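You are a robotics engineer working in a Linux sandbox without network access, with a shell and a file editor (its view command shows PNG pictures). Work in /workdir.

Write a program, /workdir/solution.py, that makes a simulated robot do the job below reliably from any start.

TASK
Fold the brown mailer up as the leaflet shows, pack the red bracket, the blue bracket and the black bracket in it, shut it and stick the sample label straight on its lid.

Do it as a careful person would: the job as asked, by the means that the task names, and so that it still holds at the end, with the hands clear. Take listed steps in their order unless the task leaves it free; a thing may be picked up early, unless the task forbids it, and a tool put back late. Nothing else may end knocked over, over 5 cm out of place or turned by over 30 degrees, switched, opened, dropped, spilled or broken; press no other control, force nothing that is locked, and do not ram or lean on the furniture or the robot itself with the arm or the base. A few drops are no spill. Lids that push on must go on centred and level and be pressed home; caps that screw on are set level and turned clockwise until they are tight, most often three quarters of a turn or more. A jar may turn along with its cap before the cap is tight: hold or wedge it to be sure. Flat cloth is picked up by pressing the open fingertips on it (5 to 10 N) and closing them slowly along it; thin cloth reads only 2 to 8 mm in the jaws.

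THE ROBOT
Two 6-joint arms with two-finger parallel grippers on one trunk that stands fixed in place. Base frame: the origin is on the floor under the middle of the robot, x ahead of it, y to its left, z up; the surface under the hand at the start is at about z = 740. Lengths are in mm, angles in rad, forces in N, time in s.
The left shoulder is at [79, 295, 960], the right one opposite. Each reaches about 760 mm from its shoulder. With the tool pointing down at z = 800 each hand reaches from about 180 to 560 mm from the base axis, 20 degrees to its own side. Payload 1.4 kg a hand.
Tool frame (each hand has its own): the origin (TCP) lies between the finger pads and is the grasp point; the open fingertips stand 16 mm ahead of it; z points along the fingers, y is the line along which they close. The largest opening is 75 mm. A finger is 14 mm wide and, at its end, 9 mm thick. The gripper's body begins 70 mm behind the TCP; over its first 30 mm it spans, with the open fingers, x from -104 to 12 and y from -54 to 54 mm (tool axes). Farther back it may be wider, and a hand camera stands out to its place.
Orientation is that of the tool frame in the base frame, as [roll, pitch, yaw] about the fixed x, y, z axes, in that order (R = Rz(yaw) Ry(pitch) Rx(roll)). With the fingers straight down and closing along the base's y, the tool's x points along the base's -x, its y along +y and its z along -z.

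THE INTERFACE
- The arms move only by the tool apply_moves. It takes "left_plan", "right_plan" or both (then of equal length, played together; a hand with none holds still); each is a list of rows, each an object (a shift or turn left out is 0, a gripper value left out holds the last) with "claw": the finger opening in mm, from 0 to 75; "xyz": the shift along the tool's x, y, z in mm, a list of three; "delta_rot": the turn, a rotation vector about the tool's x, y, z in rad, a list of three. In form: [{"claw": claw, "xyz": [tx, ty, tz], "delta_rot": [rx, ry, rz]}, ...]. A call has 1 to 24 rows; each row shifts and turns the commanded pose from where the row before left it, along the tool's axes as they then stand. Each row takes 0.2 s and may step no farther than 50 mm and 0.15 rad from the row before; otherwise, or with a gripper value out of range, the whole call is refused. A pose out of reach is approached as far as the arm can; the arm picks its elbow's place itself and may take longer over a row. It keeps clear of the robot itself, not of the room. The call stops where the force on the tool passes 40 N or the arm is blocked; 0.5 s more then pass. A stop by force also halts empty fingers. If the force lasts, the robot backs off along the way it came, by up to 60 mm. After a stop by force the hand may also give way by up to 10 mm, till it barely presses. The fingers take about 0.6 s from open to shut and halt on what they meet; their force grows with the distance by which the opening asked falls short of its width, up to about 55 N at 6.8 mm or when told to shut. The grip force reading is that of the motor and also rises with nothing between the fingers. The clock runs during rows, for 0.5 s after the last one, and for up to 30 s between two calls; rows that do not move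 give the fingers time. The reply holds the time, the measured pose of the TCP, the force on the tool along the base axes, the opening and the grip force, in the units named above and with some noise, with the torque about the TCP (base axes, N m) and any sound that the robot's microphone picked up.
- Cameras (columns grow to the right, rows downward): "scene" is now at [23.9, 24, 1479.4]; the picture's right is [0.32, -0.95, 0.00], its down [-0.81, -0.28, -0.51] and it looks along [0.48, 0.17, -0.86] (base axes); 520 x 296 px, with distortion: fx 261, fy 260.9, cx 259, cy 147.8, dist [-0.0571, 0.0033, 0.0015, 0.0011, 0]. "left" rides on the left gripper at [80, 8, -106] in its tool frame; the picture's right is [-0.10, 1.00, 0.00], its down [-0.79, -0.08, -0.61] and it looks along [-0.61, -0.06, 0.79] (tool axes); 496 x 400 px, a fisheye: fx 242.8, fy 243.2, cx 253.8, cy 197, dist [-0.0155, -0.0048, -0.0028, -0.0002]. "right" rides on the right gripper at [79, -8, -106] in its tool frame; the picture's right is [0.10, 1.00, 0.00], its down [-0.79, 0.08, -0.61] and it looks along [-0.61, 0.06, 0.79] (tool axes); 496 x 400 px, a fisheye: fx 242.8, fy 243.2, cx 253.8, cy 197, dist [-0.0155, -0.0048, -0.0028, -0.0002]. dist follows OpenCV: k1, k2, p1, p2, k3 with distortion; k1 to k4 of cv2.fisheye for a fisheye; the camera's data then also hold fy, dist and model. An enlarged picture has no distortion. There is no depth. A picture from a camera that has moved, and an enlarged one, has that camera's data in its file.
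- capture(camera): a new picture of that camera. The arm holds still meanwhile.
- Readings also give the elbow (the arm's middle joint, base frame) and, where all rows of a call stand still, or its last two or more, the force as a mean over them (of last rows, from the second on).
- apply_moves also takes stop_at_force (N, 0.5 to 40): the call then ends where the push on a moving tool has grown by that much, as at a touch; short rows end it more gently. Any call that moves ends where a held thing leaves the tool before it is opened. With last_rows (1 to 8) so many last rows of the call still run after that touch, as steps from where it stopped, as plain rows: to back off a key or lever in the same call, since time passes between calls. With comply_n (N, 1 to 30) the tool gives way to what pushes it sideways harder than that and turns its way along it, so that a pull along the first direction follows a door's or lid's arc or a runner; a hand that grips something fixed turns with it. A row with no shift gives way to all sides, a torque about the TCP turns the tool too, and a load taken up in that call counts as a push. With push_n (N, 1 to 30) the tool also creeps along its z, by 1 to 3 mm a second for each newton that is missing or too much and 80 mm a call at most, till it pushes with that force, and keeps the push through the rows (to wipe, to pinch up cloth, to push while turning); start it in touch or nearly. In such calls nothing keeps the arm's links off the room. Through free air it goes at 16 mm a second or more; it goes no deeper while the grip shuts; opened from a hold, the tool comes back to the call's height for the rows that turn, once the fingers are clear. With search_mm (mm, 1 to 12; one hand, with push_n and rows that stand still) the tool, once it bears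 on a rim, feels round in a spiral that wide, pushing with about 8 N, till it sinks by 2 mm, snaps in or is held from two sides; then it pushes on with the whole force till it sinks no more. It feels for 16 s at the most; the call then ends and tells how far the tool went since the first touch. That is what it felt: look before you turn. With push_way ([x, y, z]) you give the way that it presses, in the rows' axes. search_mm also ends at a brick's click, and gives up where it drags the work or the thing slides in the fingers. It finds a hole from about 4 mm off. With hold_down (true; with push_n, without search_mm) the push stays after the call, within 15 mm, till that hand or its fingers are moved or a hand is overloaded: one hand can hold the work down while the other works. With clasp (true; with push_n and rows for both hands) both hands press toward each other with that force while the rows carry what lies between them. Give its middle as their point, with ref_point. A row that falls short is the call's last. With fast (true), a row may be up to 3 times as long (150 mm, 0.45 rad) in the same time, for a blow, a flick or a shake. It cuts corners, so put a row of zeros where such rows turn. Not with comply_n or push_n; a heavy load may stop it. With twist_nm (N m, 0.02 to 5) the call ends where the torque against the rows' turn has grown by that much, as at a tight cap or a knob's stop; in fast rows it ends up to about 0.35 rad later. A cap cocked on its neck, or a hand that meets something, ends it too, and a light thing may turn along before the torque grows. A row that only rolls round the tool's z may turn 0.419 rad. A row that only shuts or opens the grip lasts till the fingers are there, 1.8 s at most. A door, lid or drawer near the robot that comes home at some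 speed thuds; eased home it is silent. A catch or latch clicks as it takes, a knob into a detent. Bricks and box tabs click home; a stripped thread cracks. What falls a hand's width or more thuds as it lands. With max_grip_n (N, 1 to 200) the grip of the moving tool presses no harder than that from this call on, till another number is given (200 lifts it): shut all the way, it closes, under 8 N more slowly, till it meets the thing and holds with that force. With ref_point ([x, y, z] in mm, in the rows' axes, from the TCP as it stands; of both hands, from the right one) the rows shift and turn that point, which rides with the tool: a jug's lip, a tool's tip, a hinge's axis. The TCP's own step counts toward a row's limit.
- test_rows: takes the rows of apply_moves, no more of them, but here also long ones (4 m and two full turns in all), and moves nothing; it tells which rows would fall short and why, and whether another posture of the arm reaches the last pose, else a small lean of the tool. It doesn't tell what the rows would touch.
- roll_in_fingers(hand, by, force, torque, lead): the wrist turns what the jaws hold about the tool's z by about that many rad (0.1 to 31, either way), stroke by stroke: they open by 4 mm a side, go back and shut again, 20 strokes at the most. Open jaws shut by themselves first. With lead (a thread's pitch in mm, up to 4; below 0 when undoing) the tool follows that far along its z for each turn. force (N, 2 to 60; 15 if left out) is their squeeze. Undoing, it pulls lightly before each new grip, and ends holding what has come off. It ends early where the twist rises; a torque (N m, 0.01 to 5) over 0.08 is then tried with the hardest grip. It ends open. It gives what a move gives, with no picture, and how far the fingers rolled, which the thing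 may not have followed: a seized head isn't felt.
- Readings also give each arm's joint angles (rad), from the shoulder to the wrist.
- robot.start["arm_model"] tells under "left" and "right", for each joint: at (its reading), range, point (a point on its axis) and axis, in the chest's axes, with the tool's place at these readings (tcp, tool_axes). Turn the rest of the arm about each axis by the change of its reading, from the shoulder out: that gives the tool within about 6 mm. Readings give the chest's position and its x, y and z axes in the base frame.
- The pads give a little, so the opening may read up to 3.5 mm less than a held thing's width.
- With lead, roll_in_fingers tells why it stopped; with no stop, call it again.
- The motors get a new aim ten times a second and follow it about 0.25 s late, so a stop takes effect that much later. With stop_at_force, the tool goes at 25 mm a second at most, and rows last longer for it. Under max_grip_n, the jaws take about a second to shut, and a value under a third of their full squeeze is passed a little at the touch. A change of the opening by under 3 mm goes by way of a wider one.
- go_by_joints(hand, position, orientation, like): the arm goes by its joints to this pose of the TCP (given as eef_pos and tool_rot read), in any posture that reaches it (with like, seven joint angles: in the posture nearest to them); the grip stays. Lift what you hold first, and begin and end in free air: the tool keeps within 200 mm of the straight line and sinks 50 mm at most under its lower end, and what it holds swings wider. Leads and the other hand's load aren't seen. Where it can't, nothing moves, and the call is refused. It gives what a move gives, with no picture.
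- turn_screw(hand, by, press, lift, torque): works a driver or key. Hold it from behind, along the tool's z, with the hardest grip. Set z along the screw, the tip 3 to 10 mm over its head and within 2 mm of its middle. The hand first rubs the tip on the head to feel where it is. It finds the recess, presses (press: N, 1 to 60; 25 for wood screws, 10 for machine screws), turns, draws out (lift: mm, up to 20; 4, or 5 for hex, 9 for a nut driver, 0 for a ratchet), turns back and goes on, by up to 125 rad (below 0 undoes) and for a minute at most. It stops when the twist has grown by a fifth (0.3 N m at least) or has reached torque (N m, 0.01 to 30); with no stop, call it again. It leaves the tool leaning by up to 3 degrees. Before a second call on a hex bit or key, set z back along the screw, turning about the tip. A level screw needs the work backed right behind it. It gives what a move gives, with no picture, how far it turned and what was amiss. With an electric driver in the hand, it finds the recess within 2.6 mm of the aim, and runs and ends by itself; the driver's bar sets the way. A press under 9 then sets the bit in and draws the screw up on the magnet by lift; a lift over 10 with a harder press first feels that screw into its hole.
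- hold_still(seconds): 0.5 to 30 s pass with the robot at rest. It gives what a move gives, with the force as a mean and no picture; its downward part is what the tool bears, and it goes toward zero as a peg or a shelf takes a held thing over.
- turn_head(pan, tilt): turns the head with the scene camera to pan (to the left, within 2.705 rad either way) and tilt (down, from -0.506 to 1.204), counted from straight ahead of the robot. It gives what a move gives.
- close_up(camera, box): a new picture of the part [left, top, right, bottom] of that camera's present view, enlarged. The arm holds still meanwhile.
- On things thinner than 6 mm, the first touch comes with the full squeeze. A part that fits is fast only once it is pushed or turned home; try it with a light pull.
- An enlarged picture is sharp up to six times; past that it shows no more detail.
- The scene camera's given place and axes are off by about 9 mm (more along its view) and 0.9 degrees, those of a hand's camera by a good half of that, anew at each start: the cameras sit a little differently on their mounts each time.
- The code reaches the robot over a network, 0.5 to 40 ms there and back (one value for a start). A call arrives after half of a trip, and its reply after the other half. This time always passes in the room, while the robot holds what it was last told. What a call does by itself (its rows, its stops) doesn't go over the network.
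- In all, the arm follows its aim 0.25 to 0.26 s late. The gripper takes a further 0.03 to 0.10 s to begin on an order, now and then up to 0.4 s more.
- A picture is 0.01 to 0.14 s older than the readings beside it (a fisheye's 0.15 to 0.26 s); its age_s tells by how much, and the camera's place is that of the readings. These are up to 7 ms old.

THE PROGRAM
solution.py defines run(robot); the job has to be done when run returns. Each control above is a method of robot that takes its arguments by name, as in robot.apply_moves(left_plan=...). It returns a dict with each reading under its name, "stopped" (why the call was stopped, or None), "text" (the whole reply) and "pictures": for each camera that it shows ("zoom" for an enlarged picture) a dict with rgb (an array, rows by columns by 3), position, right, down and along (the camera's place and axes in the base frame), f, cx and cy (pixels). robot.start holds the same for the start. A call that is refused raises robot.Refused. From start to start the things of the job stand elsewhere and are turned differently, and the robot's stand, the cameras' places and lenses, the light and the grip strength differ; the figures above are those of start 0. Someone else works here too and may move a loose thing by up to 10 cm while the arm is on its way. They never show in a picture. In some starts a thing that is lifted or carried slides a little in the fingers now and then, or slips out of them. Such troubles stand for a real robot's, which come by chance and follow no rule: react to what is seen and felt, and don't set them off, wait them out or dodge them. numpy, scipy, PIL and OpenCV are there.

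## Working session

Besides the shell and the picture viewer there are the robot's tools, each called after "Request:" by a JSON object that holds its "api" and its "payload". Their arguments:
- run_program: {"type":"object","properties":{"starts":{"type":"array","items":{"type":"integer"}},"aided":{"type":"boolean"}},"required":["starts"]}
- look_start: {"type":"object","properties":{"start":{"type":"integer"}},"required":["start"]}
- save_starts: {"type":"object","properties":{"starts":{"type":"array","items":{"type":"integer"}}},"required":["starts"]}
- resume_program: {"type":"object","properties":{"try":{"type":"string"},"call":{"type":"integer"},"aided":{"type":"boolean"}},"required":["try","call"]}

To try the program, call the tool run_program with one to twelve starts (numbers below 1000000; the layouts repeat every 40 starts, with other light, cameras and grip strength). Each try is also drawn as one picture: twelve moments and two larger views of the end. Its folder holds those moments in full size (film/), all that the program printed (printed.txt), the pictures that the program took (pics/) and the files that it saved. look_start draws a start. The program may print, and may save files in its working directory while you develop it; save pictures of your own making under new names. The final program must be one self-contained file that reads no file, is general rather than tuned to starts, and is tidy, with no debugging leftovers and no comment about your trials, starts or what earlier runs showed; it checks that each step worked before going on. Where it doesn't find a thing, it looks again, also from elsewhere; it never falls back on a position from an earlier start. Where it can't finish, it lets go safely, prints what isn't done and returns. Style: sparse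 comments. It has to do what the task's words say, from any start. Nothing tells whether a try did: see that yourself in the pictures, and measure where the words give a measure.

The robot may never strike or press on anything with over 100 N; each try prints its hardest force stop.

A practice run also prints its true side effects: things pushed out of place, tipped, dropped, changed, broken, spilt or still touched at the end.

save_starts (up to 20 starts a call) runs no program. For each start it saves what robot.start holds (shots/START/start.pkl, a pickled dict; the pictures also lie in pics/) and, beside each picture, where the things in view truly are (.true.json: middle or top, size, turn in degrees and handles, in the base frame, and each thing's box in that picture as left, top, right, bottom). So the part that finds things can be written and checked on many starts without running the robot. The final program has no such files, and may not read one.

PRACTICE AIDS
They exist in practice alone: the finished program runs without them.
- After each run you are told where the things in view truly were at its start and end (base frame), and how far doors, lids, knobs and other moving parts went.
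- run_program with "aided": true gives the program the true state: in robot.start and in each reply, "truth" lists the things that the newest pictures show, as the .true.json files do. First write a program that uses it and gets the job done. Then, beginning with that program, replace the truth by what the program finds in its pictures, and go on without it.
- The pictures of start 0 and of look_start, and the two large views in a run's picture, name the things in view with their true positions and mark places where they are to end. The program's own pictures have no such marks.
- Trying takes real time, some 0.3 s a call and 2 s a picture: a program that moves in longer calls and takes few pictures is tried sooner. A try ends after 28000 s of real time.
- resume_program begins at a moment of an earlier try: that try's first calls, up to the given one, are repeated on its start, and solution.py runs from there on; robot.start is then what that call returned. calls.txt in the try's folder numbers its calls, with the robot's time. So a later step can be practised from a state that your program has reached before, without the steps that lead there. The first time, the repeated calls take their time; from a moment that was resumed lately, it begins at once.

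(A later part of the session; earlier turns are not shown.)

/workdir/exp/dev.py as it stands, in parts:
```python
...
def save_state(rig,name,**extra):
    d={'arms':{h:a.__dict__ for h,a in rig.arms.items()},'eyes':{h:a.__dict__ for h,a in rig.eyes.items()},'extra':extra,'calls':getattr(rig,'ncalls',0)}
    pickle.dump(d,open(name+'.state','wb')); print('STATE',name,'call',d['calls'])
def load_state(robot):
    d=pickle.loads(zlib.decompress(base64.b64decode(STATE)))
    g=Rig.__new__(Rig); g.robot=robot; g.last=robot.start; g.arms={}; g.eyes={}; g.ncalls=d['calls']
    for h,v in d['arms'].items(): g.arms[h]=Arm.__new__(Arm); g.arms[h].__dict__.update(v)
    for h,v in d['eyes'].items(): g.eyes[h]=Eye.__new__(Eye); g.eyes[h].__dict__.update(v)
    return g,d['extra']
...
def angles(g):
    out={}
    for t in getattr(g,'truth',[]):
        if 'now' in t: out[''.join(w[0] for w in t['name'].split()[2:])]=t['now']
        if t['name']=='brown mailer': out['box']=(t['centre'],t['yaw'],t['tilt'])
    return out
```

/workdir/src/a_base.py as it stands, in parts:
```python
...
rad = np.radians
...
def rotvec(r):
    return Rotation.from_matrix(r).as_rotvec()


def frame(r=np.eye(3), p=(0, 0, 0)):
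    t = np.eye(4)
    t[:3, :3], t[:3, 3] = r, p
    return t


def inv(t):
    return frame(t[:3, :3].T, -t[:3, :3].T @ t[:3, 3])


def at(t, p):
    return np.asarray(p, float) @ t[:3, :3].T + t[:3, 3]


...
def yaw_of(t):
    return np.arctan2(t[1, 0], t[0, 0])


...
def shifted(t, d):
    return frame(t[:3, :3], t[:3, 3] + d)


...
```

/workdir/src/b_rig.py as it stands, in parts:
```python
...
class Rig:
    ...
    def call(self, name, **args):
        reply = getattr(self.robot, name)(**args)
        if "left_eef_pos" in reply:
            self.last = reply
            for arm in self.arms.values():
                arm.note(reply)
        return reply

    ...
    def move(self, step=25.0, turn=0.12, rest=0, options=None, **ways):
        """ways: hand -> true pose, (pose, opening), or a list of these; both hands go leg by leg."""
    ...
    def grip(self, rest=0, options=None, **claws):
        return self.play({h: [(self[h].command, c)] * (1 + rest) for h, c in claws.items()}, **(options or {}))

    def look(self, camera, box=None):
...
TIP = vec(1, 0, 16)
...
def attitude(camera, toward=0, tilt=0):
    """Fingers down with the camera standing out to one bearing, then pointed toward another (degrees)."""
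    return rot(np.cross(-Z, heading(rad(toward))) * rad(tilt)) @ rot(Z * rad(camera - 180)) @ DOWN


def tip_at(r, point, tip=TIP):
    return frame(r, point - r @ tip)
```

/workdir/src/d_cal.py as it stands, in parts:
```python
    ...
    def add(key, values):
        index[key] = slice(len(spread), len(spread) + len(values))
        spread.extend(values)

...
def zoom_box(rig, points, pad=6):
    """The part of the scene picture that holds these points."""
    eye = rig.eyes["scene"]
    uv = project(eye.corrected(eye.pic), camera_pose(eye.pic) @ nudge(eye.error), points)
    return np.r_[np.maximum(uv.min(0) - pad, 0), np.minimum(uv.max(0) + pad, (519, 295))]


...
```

```bash
cd /workdir && cat src/c_see.py src/d_cal.py exp/dev.py exp/e3.py build.py
```

```text
# ---------------------------------------------------------------- the mailer

CARD = 3.0
MID = CARD / 2
WALL_X, WALL_Y, EAR_X, WING_X = 93.4, 56.6, 90.2, 82.6
TOP_X, INNER_X, END_X = 151.4, 158.2, 213.8
LID_Y, TUCK_Y, END_Y = 114.5, 224.6, 277.0


def both(half):
    return np.array(half + [(-x, y) for x, y in half[::-1] if x], float)


OUTLINE = both([
    (0, -103.3), (5.5, -104.8), (9.5, -108.8), (11, -114.3), (90.2, -114.3), (90.2, -112.5), (117.5, -110.8),
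    (142, -96.8), (142, -64), (138, -60), (142, -58.2), (151.4, -58.2), (151.4, -53.9), (213.8, -50.8),
    (213.8, -41), (216, -39.5), (216, -20), (213.8, -18.5), (213.8, 18.5), (216, 20), (216, 39.5), (213.8, 41),
    (213.8, 50.8), (151.4, 53.9), (151.4, 58.2), (142, 58.2), (138, 60), (142, 64), (142, 96.8), (117.5, 110.8),
    (90.2, 112.5), (90.2, 114.5), (92.3, 119.2), (102.6, 125.6), (114.7, 138.7), (130.8, 164.3), (130.8, 201.2),
    (82.6, 217.6), (82.6, 224.6), (77.1, 224.6), (77.1, 253), (76.1, 260.7), (72.2, 268.4), (64.7, 274.5),
    (54.5, 277)])


def edge_points(poly, step=5.0, shortest=7.0):
    """Points along a counter-clockwise outline, and the outward normals there."""
    points, normals = [], []
    for a, b in zip(poly, np.roll(poly, -1, 0)):
        length = np.linalg.norm(b - a)
        if length >= shortest:
            t = (b - a) / length
            count = max(1, int(length / step))
            for s in 2 + (length - 4) * (np.arange(count) + 0.5) / count:
                points.append([*(a + t * s), 0])
                normals.append([t[1], -t[0], 0])
    return np.array(points), np.array(normals)


# ---------------------------------------------------------------- seeing

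class View:
    """A picture, its camera's believed pose, and how like card or bench each pixel is."""

    def __init__(self, pic, cam, tone):
        self.pic, self.cam = pic, cam
        f = np.log(pic["rgb"].astype(np.float32) + 4)
        self.red = f[..., 0] - f[..., 1] - tone[0]
        self.blue = f[..., 2] - f[..., 1] - tone[1]
        self.light = pic["rgb"].mean(-1, dtype=np.float32) / tone[2]
        self.card = (self.red - 1.5 * self.blue) / 0.5
        self.green = 1 - (self.red + 0.583 * self.blue) / 0.292

    def px(self, points):
        return project(self.pic, self.cam, points)


def bench_tone(pic):
    rgb = cv2.blur(pic["rgb"].astype(np.float32), (3, 3))
    f = np.log(rgb + 4)
    u, v = f[..., 0] - f[..., 1], f[..., 2] - f[..., 1]
    ok = (rgb[..., 1] > 70) & (u < -0.08) & (u > -0.6) & (v < 0) & (v > -0.45) & (u + v < -0.24)
    return np.median(u[ok]), np.median(v[ok]), np.median(rgb[ok].mean(-1))


def plan_grid(z, cell, xs=(100, 900), ys=(-600, 700)):
    gx, gy = np.meshgrid(np.arange(*xs, cell), np.arange(*ys, cell), indexing="ij")
    return np.stack([gx, gy, np.full(gx.shape, z)], -1)


def find_blank(view):
    """Rough pose of the flat blank in a scene view, and how well it fits (0 to 1)."""
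    cell, half = 4.0, 62
    grid = plan_grid(TABLE + CARD, cell)
    uv = view.px(grid)
    light = np.nan_to_num(sample(view.light, uv))
    card = np.nan_to_num(sample(view.card, uv))
    is_card = (card > 0.55) & (card < 1.7) & (light > 0.55)
    is_bench = (np.nan_to_num(sample(view.green, uv)) > 0.55) & (light > 0.5)
    vote = is_card.astype(np.float32) - is_bench
    middle, best = vec(0, 70), (-np.inf,)
    for yaw in rad(np.arange(0, 360, 3)):
        poly = (OUTLINE - middle) @ rot(Z * yaw)[:2, :2].T / cell + half
        inside = cv2.fillPoly(np.zeros((2 * half + 1,) * 2, np.uint8), [np.rint(poly[:, ::-1]).astype(np.int32)], 1)
        ring = cv2.dilate(inside, np.ones((9, 9), np.uint8)) - inside
        kernel = inside.astype(np.float32) - ring
        score = cv2.filter2D(vote, -1, kernel, borderType=cv2.BORDER_CONSTANT) / np.abs(kernel).sum()
        k = np.unravel_index(score.argmax(), score.shape)
        if score[k] > best[0]:
            best = score[k], grid[k], yaw
    score, p, yaw = best
    return flat(p[0], p[1], yaw) @ frame(p=(0, -middle[1], 0)), score


def card_edges(view, uv, normal, reach):
    """How far along each normal the card gives way to the bench, or nan."""
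    s = np.arange(-reach - 3, reach + 3.1, 0.5)
    line = uv[:, None] + s[:, None] * normal[:, None]
    red, card = sample(view.red, line), sample(view.card, line)
    green, light = sample(view.green, line), sample(view.light, line)
    inner, outer = slice(0, -13), slice(13, None)
    middle = (red[:, inner] + red[:, outer]) / 2
    here, ahead = red[:, 6:-7], red[:, 7:-6]
    ok = ((here > middle) & (ahead <= middle) & (card[:, inner] > 0.6) & (green[:, outer] > 0.6)
          & (light[:, inner] > 0.45) & (light[:, outer] > 0.45))
    where = np.where(ok, s[6:-7] + 0.5 * (here - middle) / np.maximum(here - ahead, 1e-6), np.inf)
    found = where[np.arange(len(uv)), np.abs(where).argmin(1)]
    return np.where(np.isfinite(found), found, np.nan)


def image_normals(view, cam, points, tangents, outward):
    uv = project(view.pic, cam, points)
    t = unit(project(view.pic, cam, points + tangents) - uv + 1e-9)
    n = np.c_[t[:, 1], -t[:, 0]]
    return uv, n * np.sign(((project(view.pic, cam, points + outward) - uv) * n).sum(1))[:, None]


def sight_blank(view, blank, reaches=(24, 14, 7, 4, 3)):
    """Matches the flat blank's outline: its points, their outward normals, their pixels and the normals there."""
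    points, outward = edge_points(OUTLINE)
    start = inv(blank) @ view.cam
    facing = ((start[:3, 3] - points) * outward).sum(1) > 0
    points[:, 2] = np.where(facing, MID, CARD)
    x = np.zeros(6)
    for reach in reaches:
        uv, n = image_normals(view, start @ nudge(x), points, np.cross(Z, outward), outward)
        d = card_edges(view, uv, n, reach)
        ok = np.isfinite(d)
        if ok.sum() < 60:
            return None
        seen = uv[ok] + n[ok] * d[ok, None]

        def misfit(x):
            off = ((project(view.pic, start @ nudge(x), points[ok]) - seen) * n[ok]).sum(1)
            return np.r_[off, x[:3] / 40, x[3:] / 0.2]

        fit = least_squares(misfit, x, loss="soft_l1", f_scale=reach / 8, x_scale=[1, 1, 1, .004, .004, .004])
        x = fit.x
    if np.median(np.abs(fit.fun)) > 0.9:
        return None
    return {"points": points[ok], "seen": seen, "normal": n[ok], "cam": start @ nudge(x), "pic": view.pic}


def find_tip(pic, light, guess):
    """The topmost point of the dark finger near a guessed pixel."""
    u0, v0 = int(guess[0]) - 24, int(guess[1]) - 24
    patch = cv2.resize(light[v0:v0 + 64, u0:u0 + 48], None, fx=4, fy=4, interpolation=cv2.INTER_CUBIC)
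    level = (np.percentile(patch, 8) + np.median(patch[:64])) / 2
    _, parts = cv2.connectedComponents((patch < level).astype(np.uint8))
    roots = parts[-1][parts[-1] > 0]
    if not len(roots):
        return None
    v, u = np.nonzero(parts == np.bincount(roots).argmax())
    top = v <= v.min() + 4
    if v.min() == 0 or np.ptp(u[top]) > 28:
        return None
    return vec(u0 + (u[top].mean() + 0.5) / 4 - 0.5, v0 + v.min() / 4 - 0.5)


# ---------------------------------------------------------------- calibration against the flat blank

TIPS = np.array([[6.2, -39.0, 16.0], [6.2, 39.0, 16.0]])
EYE_SPREAD = vec(4, 4, 8, .008, .008, .008, .01, 1, 1)


def survey_poses(arm, eye, blank, count):
    """Well spread postures from which the hand's camera sees the blank."""
    target = at(blank, (0, 50, 0))
    bearing = np.arctan2(*(target - arm.points[0])[1::-1])
    found = []
    for roll in rad(np.arange(-100, 101, 25)):
        for pitch in rad([-10, 10, 30, 50]):
            for lean in rad([-25, 0, 25]):
                for aside in (-0.25, 0.25):
                    r = rot(Z * bearing) @ rot(-Y * pitch) @ rot(X * lean) @ rot(Z * roll) @ DOWN
                    ray = r @ eye.nominal[:3, :3] @ unit([aside, -0.3, 1])
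                    if ray[2] > -0.55:
                        continue
                    place = target + ray * 265 / ray[2] - r @ eye.nominal[:3, 3]
                    pose = frame(r, place)
                    wrist = at(pose, (-44, 0, -150))
                    if not (880 < place[2] < 1000 and -60 < arm.side * wrist[1] + 150 < 540 and place[0] < 560):
                        continue
                    q = arm.solve(pose)
                    if arm.margin(q) > 0.12:
                        found.append((pose, q))
    chosen = []
    while found and len(chosen) < count:
        apart = [min([np.linalg.norm((q - c) * [2, 1.5, 1.5, 1.5, 1.5, 0.7]) for _, c in chosen], default=-abs(q[5]))
                 for _, q in found]
        chosen.append(found.pop(int(np.argmax(apart))))
    return [pose for pose, q in sorted(chosen, key=lambda c: c[1][5])]


def survey(rig, hand, blank, count):
    sights, lights = [], []
    for pose in survey_poses(rig[hand], rig.eyes[hand], blank, count):
        try:
            rig.jump(hand, pose)
        except rig.robot.Refused:
            continue
        rig.call("hold_still", seconds=0.6)
        view = rig.look(hand)
        sight = sight_blank(view, blank)
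        if sight:
            sights.append(dict(sight, pic=view.raw, camera=hand, q=rig[hand].q.copy()))
        lights.append(view.light)
    if lights:
        eye = rig.eyes[hand]
        light = np.percentile(lights, 70, axis=0).astype(np.float32)
        eye.tips = [find_tip(eye.pic, light, project(eye.pic, eye.nominal, tip)) for tip in TIPS]
    return sights


def adjust(rig, placings):
    """Fits joints, cameras and the blank's poses to all sights. placings: [(rough blank pose, sights)]."""
    spread, index = [], {}

    def add(key, values):
        index[key] = slice(len(spread), len(spread) + len(values))
        spread.extend(values)

    terms = []
    for name in rig.eyes:
        add(name, EYE_SPREAD * (1.5 if name == "scene" else 1))
        add((name, "edge"), [0.7])
    for hand in HANDS:
        add((hand, "joints"), [.015, .008, .008, .03, .035, .04, 4, 4, 3, .01, .015])

    def edge_term(k, blank, sight, key):
        name = sight["camera"]
        eye = rig.eyes[name]
        sag = None if name == "scene" else rig[name].sag(sight["q"])

        def term(x):
            if name == "scene":
                base = camera_pose(sight["pic"])
            else:
                base = rig[name].truly(sight["q"] + x[index[key]], x[index[name, "joints"]], sag) @ eye.nominal
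            error, (dx, dy, dyaw) = x[index[name]], x[index[k]]
            uv = project(eye.corrected(sight["pic"], error), base @ nudge(error),
                         at(blank @ flat(dx, dy, dyaw, 0), sight["points"]))
            return (((uv - sight["seen"]) * sight["normal"]).sum(1) + x[index[name, "edge"]]) / 0.6

        return term, [name, (name, "edge"), k] + ([] if name == "scene" else [(name, "joints"), key])

    def tip_term(hand, tip, seen):
        eye = rig.eyes[hand]

        def term(x):
            error = x[index[hand]]
            return (project(eye.corrected(eye.pic, error), eye.nominal @ nudge(error), tip) - seen) / 0.5

        return term, [hand]

    for k, (blank, sights) in enumerate(placings):
        add(k, [50, 50, 0.2])
        for j, sight in enumerate(sights):
            if sight["camera"] != "scene":
                add((k, j), [0.001] * 3 + [0.0015] * 3)
            terms.append(edge_term(k, blank, sight, (k, j)))
    for hand in HANDS:
        terms += [tip_term(hand, tip, seen) for tip, seen in zip(TIPS, rig.eyes[hand].tips) if seen is not None]

    spread = np.array(spread)
    x, basis = np.zeros(len(spread)), np.diag(spread) * 1e-5
    for tolerance in (np.inf, np.inf, 8, 4, 2, 1, 1, 1):
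        normal, pull = np.eye(len(x)), x / spread
        for term, keys in terms:
            cols = np.concatenate([np.arange(len(x))[index[key]] for key in keys])
            r = term(x)
            jac = np.array([term(x + basis[c]) - r for c in cols]) / 1e-5
            weighted = jac / (1 + (r / (tolerance * (1 if len(keys) > 1 else 3))) ** 2)
            normal[np.ix_(cols, cols)] += weighted @ jac.T
            pull[cols] += weighted @ r
        x = x - np.linalg.solve(normal, pull) * spread
    for name, eye in rig.eyes.items():
        eye.error = x[index[name]]
    for hand in HANDS:
        rig[hand].error = x[index[hand, "joints"]]
    misfit = max(np.median(np.abs(term(x))) for term, keys in terms if len(keys) > 1)
    return [blank @ flat(*x[index[k]], 0) for k, (blank, _) in enumerate(placings)], misfit


def zoom_box(rig, points, pad=6):
    """The part of the scene picture that holds these points."""
    eye = rig.eyes["scene"]
    uv = project(eye.corrected(eye.pic), camera_pose(eye.pic) @ nudge(eye.error), points)
    return np.r_[np.maximum(uv.min(0) - pad, 0), np.minimum(uv.max(0) + pad, (519, 295))]


def sight_from_head(rig, blank):
    view = rig.look("scene", zoom_box(rig, at(blank, np.c_[OUTLINE, 0 * OUTLINE[:, 0]]), 12))
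    sight = sight_blank(view, blank)
    return [dict(sight, pic=view.raw, camera="scene")] if sight else []


def park(rig, hand):
    rig.jump(hand, frame(rot(Z * -0.0) @ DOWN, (270, rig[hand].side * 370, 1010)))
import pickle, base64, zlib
np.set_printoptions(suppress=True,linewidth=200,precision=2)
def save_state(rig,name,**extra):
    d={'arms':{h:a.__dict__ for h,a in rig.arms.items()},'eyes':{h:a.__dict__ for h,a in rig.eyes.items()},'extra':extra,'calls':getattr(rig,'ncalls',0)}
    pickle.dump(d,open(name+'.state','wb')); print('STATE',name,'call',d['calls'])
def load_state(robot):
    d=pickle.loads(zlib.decompress(base64.b64decode(STATE)))
    g=Rig.__new__(Rig); g.robot=robot; g.last=robot.start; g.arms={}; g.eyes={}; g.ncalls=d['calls']
    for h,v in d['arms'].items(): g.arms[h]=Arm.__new__(Arm); g.arms[h].__dict__.update(v)
    for h,v in d['eyes'].items(): g.eyes[h]=Eye.__new__(Eye); g.eyes[h].__dict__.update(v)
    return g,d['extra']
_call=Rig.call
def _counted(self,name,**a):
    self.ncalls=getattr(self,'ncalls',0)+1
    r=_call(self,name,**a)
    odd=[l for l in r['text'].split('\n') if not l.startswith(('clock','left_','right_','chest','head pan','taken','stops so far')) and 'joints allow' not in l and 'times; it has' not in l]
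    if odd or r['stopped']: print('  [%d]'%self.ncalls,r['stopped'],odd)
    if 'truth' in r: self.truth=r['truth']
    return r
Rig.call=_counted
def angles(g):
    out={}
    for t in getattr(g,'truth',[]):
        if 'now' in t: out[''.join(w[0] for w in t['name'].split()[2:])]=t['now']
        if t['name']=='brown mailer': out['box']=(t['centre'],t['yaw'],t['tilt'])
    return out
def run(robot):
    g=Rig(robot)
    for h in HANDS: park(g,h)
    B,sc=find_blank(g.look('scene')); print(B[:2,3],np.degrees(yaw_of(B)),sc)
    S=sight_from_head(g,B)
    for h in HANDS:
        S+=survey(g,h,B,9); park(g,h)
        print(h,len(S),g.eyes[h].tips)
    pickle.dump((B,S,robot.start,{h:g.eyes[h].tips for h in HANDS}),open('sights.pkl','wb'))
    (B,),mis=adjust(g,[(B,S)])
    print(B[:2,3],np.degrees(yaw_of(B)),mis)
    for h in HANDS: print(h,g[h].error)
    for h,e in g.eyes.items(): print(h,e.error*[1,1,1,57,57,57,100,1,1])
    save_state(g,'cal',box=B)
import sys,glob,base64,zlib
parts=sorted(glob.glob('src/[a-y]_*.py'))
s=''.join(open(p).read() for p in parts)
for extra in sys.argv[1:]:
    if extra.endswith('.state'): s+='\nSTATE=%r\n'%base64.b64encode(zlib.compress(open(extra,'rb').read())).decode()
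    else: s+='\n\n'+open(extra).read()
open('solution.py','w').write(s)
compile(s,'solution.py','exec')
```

```bash
cd /workdir && ls runs/008_start6 runs/008_start6/pics | head -60; cat shots/6/pics/000_scene.true.json | python3 -c "
import json,sys
d=json.load(sys.stdin)
for t in (d if isinstance(d,list) else d.get('things',d)): print(t)
"; ls runs/004_start6/pics runs/003_start6/pics
```

```text
runs/008_start6:
cal.state
calls.txt
film
film.png
pics
printed.txt
sights.pkl
solution.py

runs/008_start6/pics:
000_left.json
000_left.png
000_right.json
000_right.png
000_scene.json
000_scene.png
003_scene.json
003_scene.png
004_zoom.json
004_zoom.png
008_left.json
008_left.png
011_left.json
011_left.png
015_left.json
015_left.png
018_left.json
018_left.png
022_left.json
022_left.png
025_left.json
025_left.png
029_left.json
029_left.png
032_left.json
032_left.png
036_left.json
036_left.png
041_right.json
041_right.png
044_right.json
044_right.png
048_right.json
048_right.png
051_right.json
051_right.png
055_right.json
055_right.png
058_right.json
058_right.png
062_right.json
062_right.png
065_right.json
065_right.png
069_right.json
069_right.png
{'name': 'brown mailer', 'centre': [451.0, 53.0, 741.0], 'size': [186.0, 113.0, 3.0], 'yaw': -86.0, 'tilt': 0, 'foot_top_z': [740.0, 743.0], 'box': [211, 150, 259, 179]}
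{'name': 'red bracket', 'centre': [473.0, -246.0, 758.0], 'size': [24.0, 66.0, 36.0], 'yaw': -1.0, 'tilt': 0, 'foot_top_z': [740.0, 776.0], 'box': [309, 145, 329, 155]}
{'name': 'brown mailer inside', 'top': [455.0, 53.0, 743.0], 'size': [142.0, 86.0], 'yaw': -86.0}
{'name': 'blue bracket', 'centre': [364.0, -201.0, 758.0], 'size': [24.0, 66.0, 36.0], 'yaw': 106.0, 'tilt': 0, 'foot_top_z': [740.0, 776.0], 'box': [304, 167, 319, 189]}
{'name': 'black bracket', 'centre': [401.0, -269.0, 758.0], 'size': [24.0, 66.0, 36.0], 'yaw': -48.0, 'tilt': 0, 'foot_top_z': [740.0, 776.0], 'box': [319, 158, 339, 177]}
{'name': 'sample label', 'centre': [614.0, -165.0, 815.0], 'size': [60.0, 80.0, 0.0], 'yaw': -74.0, 'tilt': 0, 'foot_top_z': [815.0, 816.0], 'box': [282, 101, 306, 121]}
{'name': 'brown mailer front wall', 'centre': [367.0, 46.0, 741.0], 'moves': 'turns', 'axis': [-0.08, 1.0, 0.0], 'pivot': [395.0, 48.0, 741.0], 'now': 0.0, 'shut_open': [90.0, 0.0], 'box': [213, 173, 267, 194]}
{'name': 'brown mailer right front ear', 'centre': [376.0, -68.0, 741.0], 'handles': [[382.0, -87.0, 741.0]], 'moves': 'turns', 'axis': [-1.0, -0.08, 0.0], 'pivot': [372.0, -44.0, 741.0], 'now': -0.0, 'shut_open': [90.0, 0.0], 'box': [265, 171, 281, 187]}
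{'name': 'brown mailer right inner wall', 'centre': [466.0, -134.0, 741.0], 'handles': [[467.0, -154.0, 741.0]], 'moves': 'turns', 'axis': [-1.0, -0.08, 0.0], 'pivot': [463.0, -105.0, 741.0], 'now': 0.0, 'shut_open': [90.0, 0.0], 'box': [278, 142, 298, 169]}
{'name': 'brown mailer left front ear', 'centre': [359.0, 161.0, 741.0], 'handles': [[361.0, 181.0, 741.0]], 'moves': 'turns', 'axis': [1.0, 0.08, 0.0], 'pivot': [359.0, 136.0, 741.0], 'now': -0.0, 'shut_open': [90.0, 0.0], 'box': [197, 179, 213, 194]}
{'name': 'pallet bracket', 'centre': [420.0, -373.0, 762.0], 'size': [24.0, 66.0, 36.0], 'yaw': -93.0, 'tilt': 0, 'foot_top_z': [744.0, 780.0], 'box': [351, 151, 362, 171]}
{'name': 'brown mailer right wall top', 'centre': [463.0, -102.0, 741.0], 'moves': 'turns', 'axis': [-1.0, -0.08, 0.0], 'pivot': [463.0, -98.0, 741.0], 'now': 0.0, 'shut_open': [90.0, 0.0], 'box': [276, 144, 283, 169]}
{'name': 'brown mailer right outer wall', 'centre': [461.0, -70.0, 741.0], 'moves': 'turns', 'axis': [-1.0, -0.08, 0.0], 'pivot': [458.0, -40.0, 741.0], 'now': -0.0, 'shut_open': [90.0, 0.0], 'box': [268, 143, 282, 172]}
{'name': 'pallet bracket', 'centre': [420.0, -427.0, 762.0], 'size': [24.0, 66.0, 36.0], 'yaw': -90.0, 'tilt': 0, 'foot_top_z': [744.0, 780.0], 'box': [369, 150, 379, 170]}
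{'name': 'brown mailer left outer wall', 'centre': [442.0, 175.0, 741.0], 'moves': 'turns', 'axis': [1.0, 0.08, 0.0], 'pivot': [444.0, 146.0, 741.0], 'now': -0.0, 'shut_open': [90.0, 0.0], 'box': [195, 150, 212, 181]}
{'name': 'pallet bracket', 'centre': [520.0, -373.0, 762.0], 'size': [24.0, 66.0, 36.0], 'yaw': -88.0, 'tilt': 0, 'foot_top_z': [744.0, 780.0]}
runs/003_start6/pics:
000_left.json
000_left.png
000_right.json
000_right.png
000_scene.json
000_scene.png
001_zoom.json
001_zoom.png
002_zoom.json
002_zoom.png
003_zoom.json
003_zoom.png
004_zoom.json
004_zoom.png
005_zoom.json
005_zoom.png
008_scene.json
008_scene.png
009_zoom.json
009_zoom.png
010_zoom.json
010_zoom.png
011_zoom.json
011_zoom.png

runs/004_start6/pics:
000_left.json
000_left.png
000_right.json
000_right.png
000_scene.json
000_scene.png
048_scene.json
048_scene.png
049_zoom.json
049_zoom.png
050_zoom.json
050_zoom.png
051_zoom.json
051_zoom.png
052_zoom.json
052_zoom.png
053_zoom.json
053_zoom.png
054_zoom.json
054_zoom.png
055_zoom.json
055_zoom.png
058_left.json
058_left.png
061_left.json
061_left.png
065_left.json
065_left.png
068_left.json
068_left.png
072_left.json
072_left.png
075_left.json
075_left.png
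078_left.json
078_left.png
082_left.json
082_left.png
085_left.json
085_left.png
089_left.json
089_left.png
093_left.json
093_left.png
096_left.json
096_left.png
```

Request:
{"api": "look_start", "payload": {"start": 6}}

```text
clock: 0.0
left_eef_pos: [273.6, 24.3, 955.7]
left_tool_rot: [-3.14, 0.011, 3.138]
left_wrist_force: [-0.1, 0.6, 0.1]
left_ft_torque: [0.01, 0.01, 0.0]
left_width: 75.2
left_grip_force: 0.0
left_joint angles: [0.822, 0.401, 0.0, 1.435, 1.299, 1.578, 0.82]
left_elbow: [142.3, 213.3, 1203.4]
right_eef_pos: [332.8, -214.0, 955.5]
right_tool_rot: [3.136, 0.005, 3.14]
right_wrist_force: [-0.8, -0.2, 0.3]
right_ft_torque: [0.04, 0.0, 0.0]
right_width: 74.8
right_grip_force: 0.0
right_joint angles: [0.264, 0.213, 0.0, 1.686, 1.237, 1.567, 0.265]
right_elbow: [134.3, -282.1, 1216.7]
chest position: [0.0, 0.0, 960.0]
chest axes: [[1.0, -0.0004, 0.0], [0.0004, 1.0, 0.0], [0.0, 0.0, 1.0]]
head pan, tilt: [-0.051, 0.998]
pictures: runs/011_start6/pics/000_scene.png, runs/011_start6/pics/000_right.png, runs/011_start6/pics/000_left.png
```

View /workdir/runs/011_start6/pics/000_scene.png

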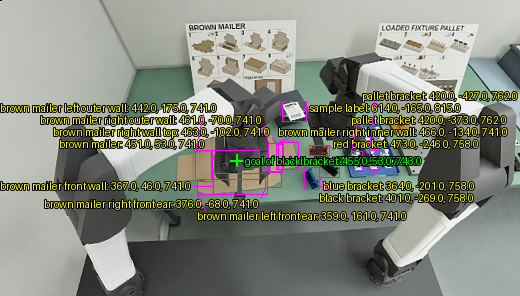

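```bash
cd /workdir && python3 mont.py 2 1.6 runs/003_start6/pics/001_zoom.png runs/003_start6/pics/002_zoom.png runs/003_start6/pics/003_zoom.png runs/003_start6/pics/004_zoom.png runs/003_start6/pics/005_zoom.png runs/003_start6/pics/009_zoom.png; cat mont.py
```

```text
import sys,glob
from PIL import Image,ImageDraw
# usage: mont.py cols scale files...
cols=int(sys.argv[1]); sc=float(sys.argv[2]); fs=sys.argv[3:]
ims=[Image.open(f).convert('RGB') for f in fs]
w=max(i.width for i in ims); h=max(i.height for i in ims)
W=Image.new('RGB',(w*cols,h*((len(ims)+cols-1)//cols)))
for i,(im,f) in enumerate(zip(ims,fs)):
    ImageDraw.Draw(im).text((3,3),f.split('/')[-1],fill=(255,0,0)); W.paste(im,((i%cols)*w,(i//cols)*h))
W.resize((int(W.width*sc),int(W.height*sc)),Image.LANCZOS).save('/workdir/tmp/m.png')
```

View /workdir/tmp/m.png

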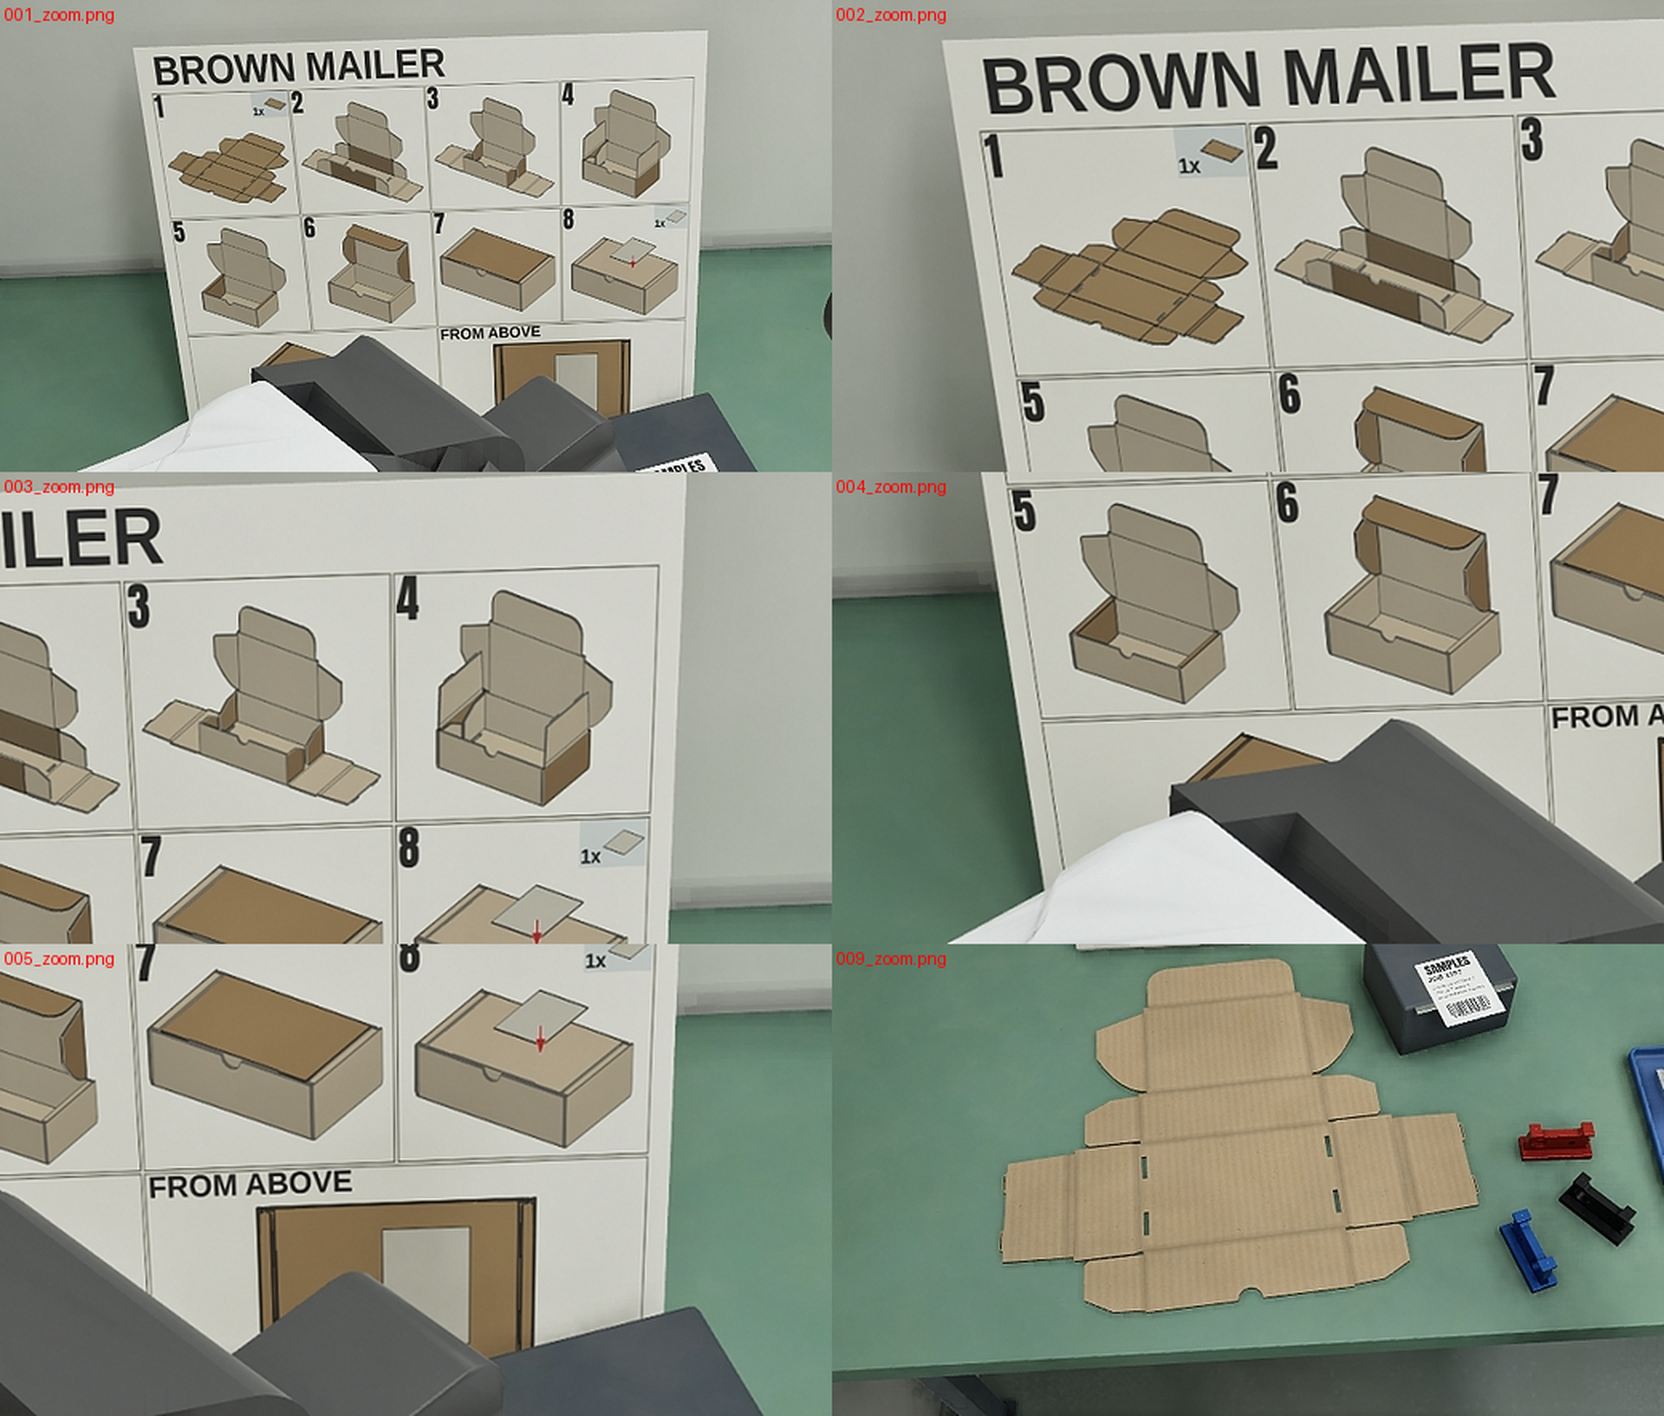

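```bash
cd /workdir && python3 - <<'E'
import json,glob,numpy as np
seen={}
for n in range(40):
    for f in glob.glob(f'shots/{n}/pics/*.true.json'):
        d=json.load(open(f))
        m=[t for t in d if t['name']=='brown mailer']
        if not m: continue
        m=m[0]; a=np.radians(m['yaw']); R=np.array([[np.cos(a),np.sin(a)],[-np.sin(a),np.cos(a)]])
        for t in d:
            if 'pivot' in t:
                seen.setdefault(t['name'],[]).append((R@(np.array(t['pivot'][:2])-m['centre'][:2]),[R@(np.array(h[:2])-m['centre'][:2]) for h in t.get('handles',[])], [h[2] for h in t.get('handles',[])], t['now'],t['centre'][2]))
for k,v in sorted(seen.items()):
    print(k,len(v),np.mean([x[0] for x in v],0).round(1),np.mean([x[1] for x in v],0).round(1) if v[0][1] else '', max(x[3] for x in v), max(x[4] for x in v))
names=set()
for f in glob.glob('shots/*/pics/*.true.json'):
    for t in json.load(open(f)): names.add(t['name'])
print(names)
E
tail -30 runs/008_start6/printed.txt; cat exp/e5.py
```

```text
[454.38  48.68] -84.00000000000003 0.9047775
left 10 [array([180.11, 169.  ]), array([308.15, 156.75])]
right 19 [array([185.17, 164.  ]), array([315.03, 175.  ])]
[453.12  53.96] -85.60748399905653 0.29680853494736104
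left [ 0.01 -0.   -0.   -0.02  0.03  0.04 -2.64  0.03  0.16  0.   -0.01]
right [-0.02  0.   -0.01  0.02 -0.06 -0.06  5.29 -0.   -3.62 -0.01 -0.02]
scene [  0.45   4.45 -16.1   -0.1   -0.01   0.38  -0.24   0.34   1.19]
right [ 2.34 -1.04  0.71 -0.44  0.34 -0.02 -0.1   1.74 -0.24]
left [ 5.26  5.44 -0.62 -0.12  0.48  0.29 -0.36 -1.1   0.12]
STATE cal call 60
def run(robot):
    g,e=load_state(robot); B=e['box']
    A=g['left']; g.grip(left=0,right=0)
    def touch(p,R,tag,h='left',depth=8):
        A=g[h]
        g.move(**{h:tip_at(R,p+Z*40)}); g.move(**{h:tip_at(R,p+Z*8)},rest=1)
        a=at(A.pose,TIP)-p; f0=A.force
        g.move(step=3,**{h:tip_at(R,p-Z*depth)},rest=2)
        b=at(A.pose,TIP)-p; f1=A.force
        g.move(step=3,**{h:tip_at(R,p-Z*2*depth)},rest=2)
        print(tag,a,f0,'|',b,f1,'|',at(A.pose,TIP)-p,A.force)
        g.move(**{h:tip_at(R,p+Z*40)})
    p=vec(390,330,740)
    g.jump('left',tip_at(attitude(180),p+Z*100))
    for tw,t in [(0,0),(0,20),(0,35),(180,20),(90,20),(90,40),(270,40)]:
        touch(p,attitude(180,tw,t),(tw,t))
    R=attitude(180)
    g.move(left=tip_at(R,p+Z*10))
    r=robot.apply_moves(left_plan=[{'xyz':[0,0,3]}]*10,stop_at_force=6); print(r['text']); A.note(r); print(at(A.pose,TIP)-p)
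    r=robot.apply_moves(left_plan=[{}]*3); A.note(r); print(at(A.pose,TIP)-p,A.force)
    r=robot.apply_moves(left_plan=[{'xyz':[0,0,-10]}]*3+[{}]*2); A.note(r); print(at(A.pose,TIP)-p,A.force)
    A.command=A.read
    g.move(left=tip_at(R,p+Z*80))
    p=at(B,(-30,0,3)); g.move(left=tip_at(attitude(150),p+Z*80)); touch(p,attitude(150),'card')
    park(g,'left')
    p=at(B,(50,0,3)); R=attitude(220,40,15); g.jump('right',tip_at(R,p+Z*80)); touch(p,R,'cardR','right')Traceback (most recent call last):
  File "<stdin>", line 6, in <module>
TypeError: string indices must be integers, not 'str'
```

```bash
cd /workdir && python3 - <<'E'
import json,glob,numpy as np
def L(f):
    d=json.load(open(f))
    if isinstance(d,dict):
        for v in d.values():
            if isinstance(v,list): return v
    return d
seen={}
for n in range(40):
    for f in glob.glob(f'shots/{n}/pics/*.true.json'):
        d=L(f)
        m=[t for t in d if t['name']=='brown mailer']
        if not m: continue
        m=m[0]; a=np.radians(m['yaw']); R=np.array([[np.cos(a),np.sin(a)],[-np.sin(a),np.cos(a)]])
        for t in d:
            if 'pivot' in t:
                seen.setdefault(t['name'],[]).append((R@(np.array(t['pivot'][:2])-m['centre'][:2]),[R@(np.array(h[:2])-m['centre'][:2]) for h in t.get('handles',[])], [h[2] for h in t.get('handles',[])], t['now'],t['centre'][2]))
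for k,v in sorted(seen.items()):
    print(k,len(v),np.mean([x[0] for x in v],0).round(1),np.mean([x[1] for x in v if x[1]],0).round(1) if v[0][1] else '', max(x[3] for x in v), max(x[4] for x in v))
names=set()
for f in glob.glob('shots/*/pics/*.true.json'):
    for t in L(f): names.add(t['name'])
print(names)
E
```

```text
brown mailer back wall 81 [-0.  56.7]  -0.0 741.0
brown mailer front wall 105 [ -0.1 -56.5]  0.0 741.0
brown mailer left back ear 39 [-90.   86.4] [[-134.3   80.4]] 0.0 741.0
brown mailer left front ear 93 [-90.  -86.1] [[-134.5  -80.1]] -0.0 741.0
brown mailer left inner wall 36 [-158.3    0.4] [[-207.5    0.4]] 0.0 741.0
brown mailer left lid wing 21 [-82.2 167.8] [[-122.9  182.2]] 0.0 741.0
brown mailer left outer wall 66 [-93.5   0. ]  -0.0 741.0
brown mailer left wall top 45 [-1.515e+02  1.000e-01]  0.0 741.0
brown mailer lid 18 [  0.2 114.4]  -0.0 741.0
brown mailer right back ear 48 [89.9 86.2] [[134.2  80.2]] 0.0 741.0
brown mailer right front ear 93 [ 89.8 -86.3] [[134.3 -80.4]] -0.0 741.0
brown mailer right inner wall 75 [1.581e+02 1.000e-01] [[2.074e+02 1.000e-01]] 0.0 741.0
brown mailer right lid wing 15 [ 82.9 167.6] [[123.9 181.7]] 0.0 741.0
brown mailer right outer wall 87 [93.3  0.1]  -0.0 741.0
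brown mailer right wall top 78 [151.3  -0. ]  0.0 741.0
{'brown mailer left lid wing', 'red bracket', 'brown mailer lid', 'brown mailer', 'brown mailer right front ear', 'brown mailer front wall', 'brown mailer left wall top', 'black bracket', 'blue bracket', 'brown mailer left back ear', 'brown mailer left outer wall', 'brown mailer back wall', 'sample label', 'brown mailer right inner wall', 'brown mailer inside', 'pallet bracket', 'brown mailer right outer wall', 'shallow bracket tray', 'brown mailer right wall top', 'label feeder', 'brown mailer right back ear', 'brown mailer left front ear', 'brown mailer right lid wing', 'brown mailer left inner wall'}
```

```bash
cd /workdir && cat >> exp/dev.py <<'E'
def show(g,tag='',cam='scene',B=None,pts=None):
    if B is not None and cam=='scene':
        p=at(B,np.array([[x,y,z] for x in(-220,220) for y in(-130,230) for z in (0,60)]) if pts is None else pts)
        g.look('scene',zoom_box(g,p))
    else: g.look(cam)
    print(tag,'#%d'%g.ncalls,' '.join('%s=%s'%kv for kv in angles(g).items()))
def rel(g,h,B,tip=None):
    return at(inv(B)@g[h].pose,TIP if tip is None else tip), B[:3,:3].T@g[h].force
E
cat > exp/e7.py <<'E'
def run(robot):
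    g,e=load_state(robot); B=e['box']; yb=np.degrees(yaw_of(B))
    g.grip(left=0,right=0)
    Rr=attitude(235,55,25); pr=at(B,(55,10,3))
    g.move(right=[tip_at(Rr,pr+Z*120),tip_at(Rr,pr+Z*10)]); g.move(step=5,right=tip_at(Rr,pr-Z*5),rest=1)
    print('hold',*rel(g,'right',B))
    Rl=attitude(yb+180)   # camera to box -x
    def P(phi,over,lift=0): 
        L=57.7-over
        return tip_at(Rl,at(B,(-55,-56.6-L*np.cos(rad(phi))-9,L*np.sin(rad(phi))+lift)))
    g.move(left=[shifted(P(0,-10),Z*120),P(0,-10,10)]); g.move(step=4,left=P(0,-10,-2),rest=1)
    print('down',*rel(g,'left',B))
    g.move(step=3,left=P(0,6,-2),rest=1); print('edge',*rel(g,'left',B)); show(g,B=B)
    for phi in (10,20,35,50):
        g.move(step=3,left=P(phi,6,-2),rest=1); print(phi,*rel(g,'left',B)); show(g,B=B)
    g.move(step=5,left=P(50,-30,-2)); g.move(left=P(0,-20,60),rest=2); show(g,'free',B=B)
    g.call('hold_still',seconds=10); show(g,'later',B=B)
    save_state(g,'a',box=B)
E
python3 build.py exp/dev.py runs/008_start6/cal.state exp/e7.py
```

```text
(no output)
```

Request:
{"api": "resume_program", "payload": {"try": "008_start6", "call": 60, "aided": true}}

```text
start 6: the program ran to its end; ended at 96 s after 20 calls; force stops 0; side effects: sample box is still touched; picture: runs/012_start6/film.png
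truly, at the start (base frame, mm): brown mailer middle [451.0, 53.0, 741.0], turned -86.0 degrees; red bracket middle [473.0, -246.0, 758.0], turned -1.0 degrees; brown mailer inside top [455.0, 53.0, 743.0], turned -86.0 degrees; blue bracket middle [364.0, -201.0, 758.0], turned 106.0 degrees; black bracket middle [401.0, -269.0, 758.0], turned -48.0 degrees; sample label middle [614.0, -165.0, 815.0], turned -74.0 degrees; brown mailer front wall middle [367.0, 46.0, 741.0], turned to 0.0 degrees (shut 90.0, open 0.0); brown mailer right front ear middle [376.0, -68.0, 741.0], turned to -0.0 degrees (shut 90.0, open 0.0); brown mailer right inner wall middle [466.0, -134.0, 741.0], turned to 0.0 degrees (shut 90.0, open 0.0); brown mailer left front ear middle [359.0, 161.0, 741.0], turned to -0.0 degrees (shut 90.0, open 0.0); pallet bracket middle [420.0, -373.0, 762.0], turned -93.0 degrees; brown mailer right wall top middle [463.0, -102.0, 741.0], turned to 0.0 degrees (shut 90.0, open 0.0); brown mailer right outer wall middle [461.0, -70.0, 741.0], turned to -0.0 degrees (shut 90.0, open 0.0); pallet bracket middle [420.0, -427.0, 762.0], turned -90.0 degrees; brown mailer left outer wall middle [442.0, 175.0, 741.0], turned to -0.0 degrees (shut 90.0, open 0.0); pallet bracket middle [520.0, -373.0, 762.0], turned -88.0 degrees
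truly, at the end (base frame, mm): brown mailer middle [452.0, 53.0, 741.0], turned -86.0 degrees; red bracket middle [473.0, -246.0, 758.0], turned -1.0 degrees; brown mailer inside top [456.0, 53.0, 743.0], turned -86.0 degrees; blue bracket middle [364.0, -201.0, 758.0], turned 106.0 degrees; black bracket middle [401.0, -269.0, 758.0], turned -48.0 degrees; sample label middle [614.0, -165.0, 815.0], turned -74.0 degrees; brown mailer right outer wall middle [461.0, -69.0, 741.0], turned to 0.0 degrees (shut 90.0, open 0.0); brown mailer right back ear middle [544.0, -55.0, 741.0], turned to 0.0 degrees (shut 90.0, open 0.0); brown mailer right wall top middle [463.0, -102.0, 741.0], turned to -0.0 degrees (shut 90.0, open 0.0); brown mailer back wall middle [537.0, 59.0, 741.0], turned to 0.0 degrees (shut 90.0, open 0.0); brown mailer right front ear middle [376.0, -68.0, 741.0], turned to 0.0 degrees (shut 90.0, open 0.0); brown mailer front wall middle [367.0, 46.0, 741.0], turned to 0.0 degrees (shut 90.0, open 0.0); brown mailer right inner wall middle [466.0, -133.0, 741.0], turned to -0.0 degrees (shut 90.0, open 0.0); brown mailer right lid wing middle [629.0, -37.0, 741.0], turned to 0.0 degrees (shut 90.0, open 0.0); brown mailer lid middle [621.0, 66.0, 741.0], turned to -0.0 degrees (shut 90.0, open 0.0); brown mailer left outer wall middle [443.0, 175.0, 741.0], turned to 0.0 degrees (shut 90.0, open 0.0)
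truly, parts that move: brown mailer front wall turns from 90 (shut) to 0 (open) degrees: 0 at the start, 0 to 0 on the way, 0 at the end; brown mailer right front ear turns from 90 (shut) to 0 (open) degrees: -0 at the start, -0 to -0 on the way, 0 at the end; brown mailer right inner wall turns from 90 (shut) to 0 (open) degrees: 0 at the start, 0 to 0 on the way, -0 at the end; brown mailer left front ear turns from 90 (shut) to 0 (open) degrees: -0 at the start, -0 to -0 on the way, -0 at the end; brown mailer right wall top turns from 90 (shut) to 0 (open) degrees: 0 at the start, 0 to 0 on the way, -0 at the end; brown mailer right outer wall turns from 90 (shut) to 0 (open) degrees: -0 at the start, -0 to -0 on the way, 0 at the end; brown mailer left outer wall turns from 90 (shut) to 0 (open) degrees: -0 at the start, -0 to -0 on the way, 0 at the end; brown mailer left inner wall turns from 90 (shut) to 0 (open) degrees: 0 at the start, 0 to 0 on the way, 0 at the end
hold [55.27  9.88  5.18] [ 3.21 -3.86  3.4 ]
  [64] None ['left hand out of reach, approached as far as the arm can: row 13 (row 13: the arm would meet the other arm; short by 12.0 mm and 0.052 rad)']
  [65] None ['left hand out of reach, approached as far as the arm can: row 4 (row 4: the arm would meet the other arm; short by 3.0 mm and 0.0 rad)']
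down [ -68.53 -134.68  125.22] [-0.88 -1.04 -0.9 ]
edge [ -68.04 -134.21  125.63] [0.31 0.18 1.2 ]
 #67 box=([452.0, 53.0, 741.0], -86.0, 0) row=0.0 rbe=0.0 rwt=-0.0 bw=0.0 rfe=0.0 fw=0.0 riw=-0.0 lfe=-0.0 rlw=0.0 l=-0.0
10 [ -66.58 -132.82  130.59] [-0.25 -0.58 -1.4 ]
 #69 box=([452.0, 53.0, 741.0], -86.0, 0) row=0.0 rbe=0.0 rwt=-0.0 bw=0.0 rfe=0.0 fw=0.0 riw=-0.0 lfe=-0.0 rlw=0.0 l=-0.0
20 [ -67.13 -131.81  137.08] [ 0.85  0.64 -1.  ]
 #71 box=([452.0, 53.0, 741.0], -86.0, 0) row=0.0 rbe=0.0 rwt=-0.0 bw=0.0 rfe=0.0 fw=0.0 riw=-0.0 lfe=-0.0 rlw=0.0 l=-0.0
35 [ -65.79 -124.58  151.22] [-0.98 -1.03 -0.9 ]
 #73 box=([452.0, 53.0, 741.0], -86.0, 0) row=0.0 rbe=0.0 rwt=-0.0 bw=0.0 rfe=0.0 fw=0.0 riw=-0.0 rlw=0.0 l=-0.0 lfe=-0.0
50 [ -65.83 -113.99  163.2 ] [-1.17 -2.12 -0.5 ]
 #75 box=([452.0, 53.0, 741.0], -86.0, 0) row=0.0 rbe=0.0 rwt=-0.0 bw=0.0 rfe=0.0 fw=0.0 riw=-0.0 rlw=0.0 l=-0.0 low=0.0
free #78 box=([452.0, 53.0, 741.0], -86.0, 0) row=0.0 rbe=0.0 rwt=-0.0 bw=0.0 rfe=0.0 fw=0.0 riw=-0.0 rlw=0.0 l=-0.0 low=0.0
later #80 box=([452.0, 53.0, 741.0], -86.0, 0) row=0.0 rbe=0.0 rwt=-0.0 bw=0.0 rfe=0.0 fw=0.0 riw=-0.0 rlw=0.0 l=-0.0 low=0.0
STATE a call 80
```

```bash
cd /workdir && cat > exp/e8.py <<'E'
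def rows_to(here,poses):
    out=[]
    for p in poses:
        s=inv(here)@p; out.append({'xyz':s[:3,3].tolist(),'delta_rot':rotvec(s[:3,:3]).tolist()}); here=p
    return out
def run(robot):
    g,e=load_state(robot)
    L,R=g['left'],g['right']
    g.grip(left=0,right=0)
    pr=frame(attitude(180),(380,-60,850))
    for az in (180,90,270):
        a=frame(attitude(az),(380,300,850)); b=frame(attitude(az),(380,-60,850))
        r=robot.test_rows(left_plan=rows_to(L.command,[a,b]),right_plan=rows_to(R.command,[pr,pr])); print(r['text']); print({k:v for k,v in r.items() if k!='text'})
    print(robot.start.keys())
E
python3 build.py exp/dev.py runs/008_start6/cal.state exp/e8.py; python3 - <<'E'
import pickle
s=pickle.load(open('/workdir/shots/6/start.pkl','rb'))
import pprint; pprint.pprint(s['arm_model']['left'],width=200,compact=True)
E
```

```text
{'at': [0.82222, 0.40177, 0.0, 1.43466, 1.29783, 1.57725, 0.81943],
 'axis': [[0.0, 0.0, -1.0], [0.7327, 0.6805, 0.0], [0.0, 0.0, 0.0], [0.7327, 0.6805, 0.0], [0.7327, 0.6805, 0.0], [0.6805, -0.7327, 0.0073], [-0.0097, 0.001, 1.0]],
 'point': [[60.0, 300.0, -40.9], [73.6, 285.3, 0.0], [73.6, 285.3, 0.0], [143.9, 209.7, 243.0], [315.5, 24.9, 236.5], [342.7, -4.4, 162.8], [316.2, 24.5, 127.2]],
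 'range': [[-2.58309, 3.01942], [-1.53589, 2.05949], [0.0, 0.0], [0.03491, 3.05433], [-1.53589, 1.53589], [0.03491, 3.10669], [-2.05949, 2.05949]],
 'slides': [False, False, False, False, False, False, False],
 'tcp': [273.5, 24.5, -4.2],
 'tool_axes': [[-1.0, 0.0028, -0.0097], [0.0028, 1.0, -0.001], [0.0097, -0.001, -1.0]]}
```

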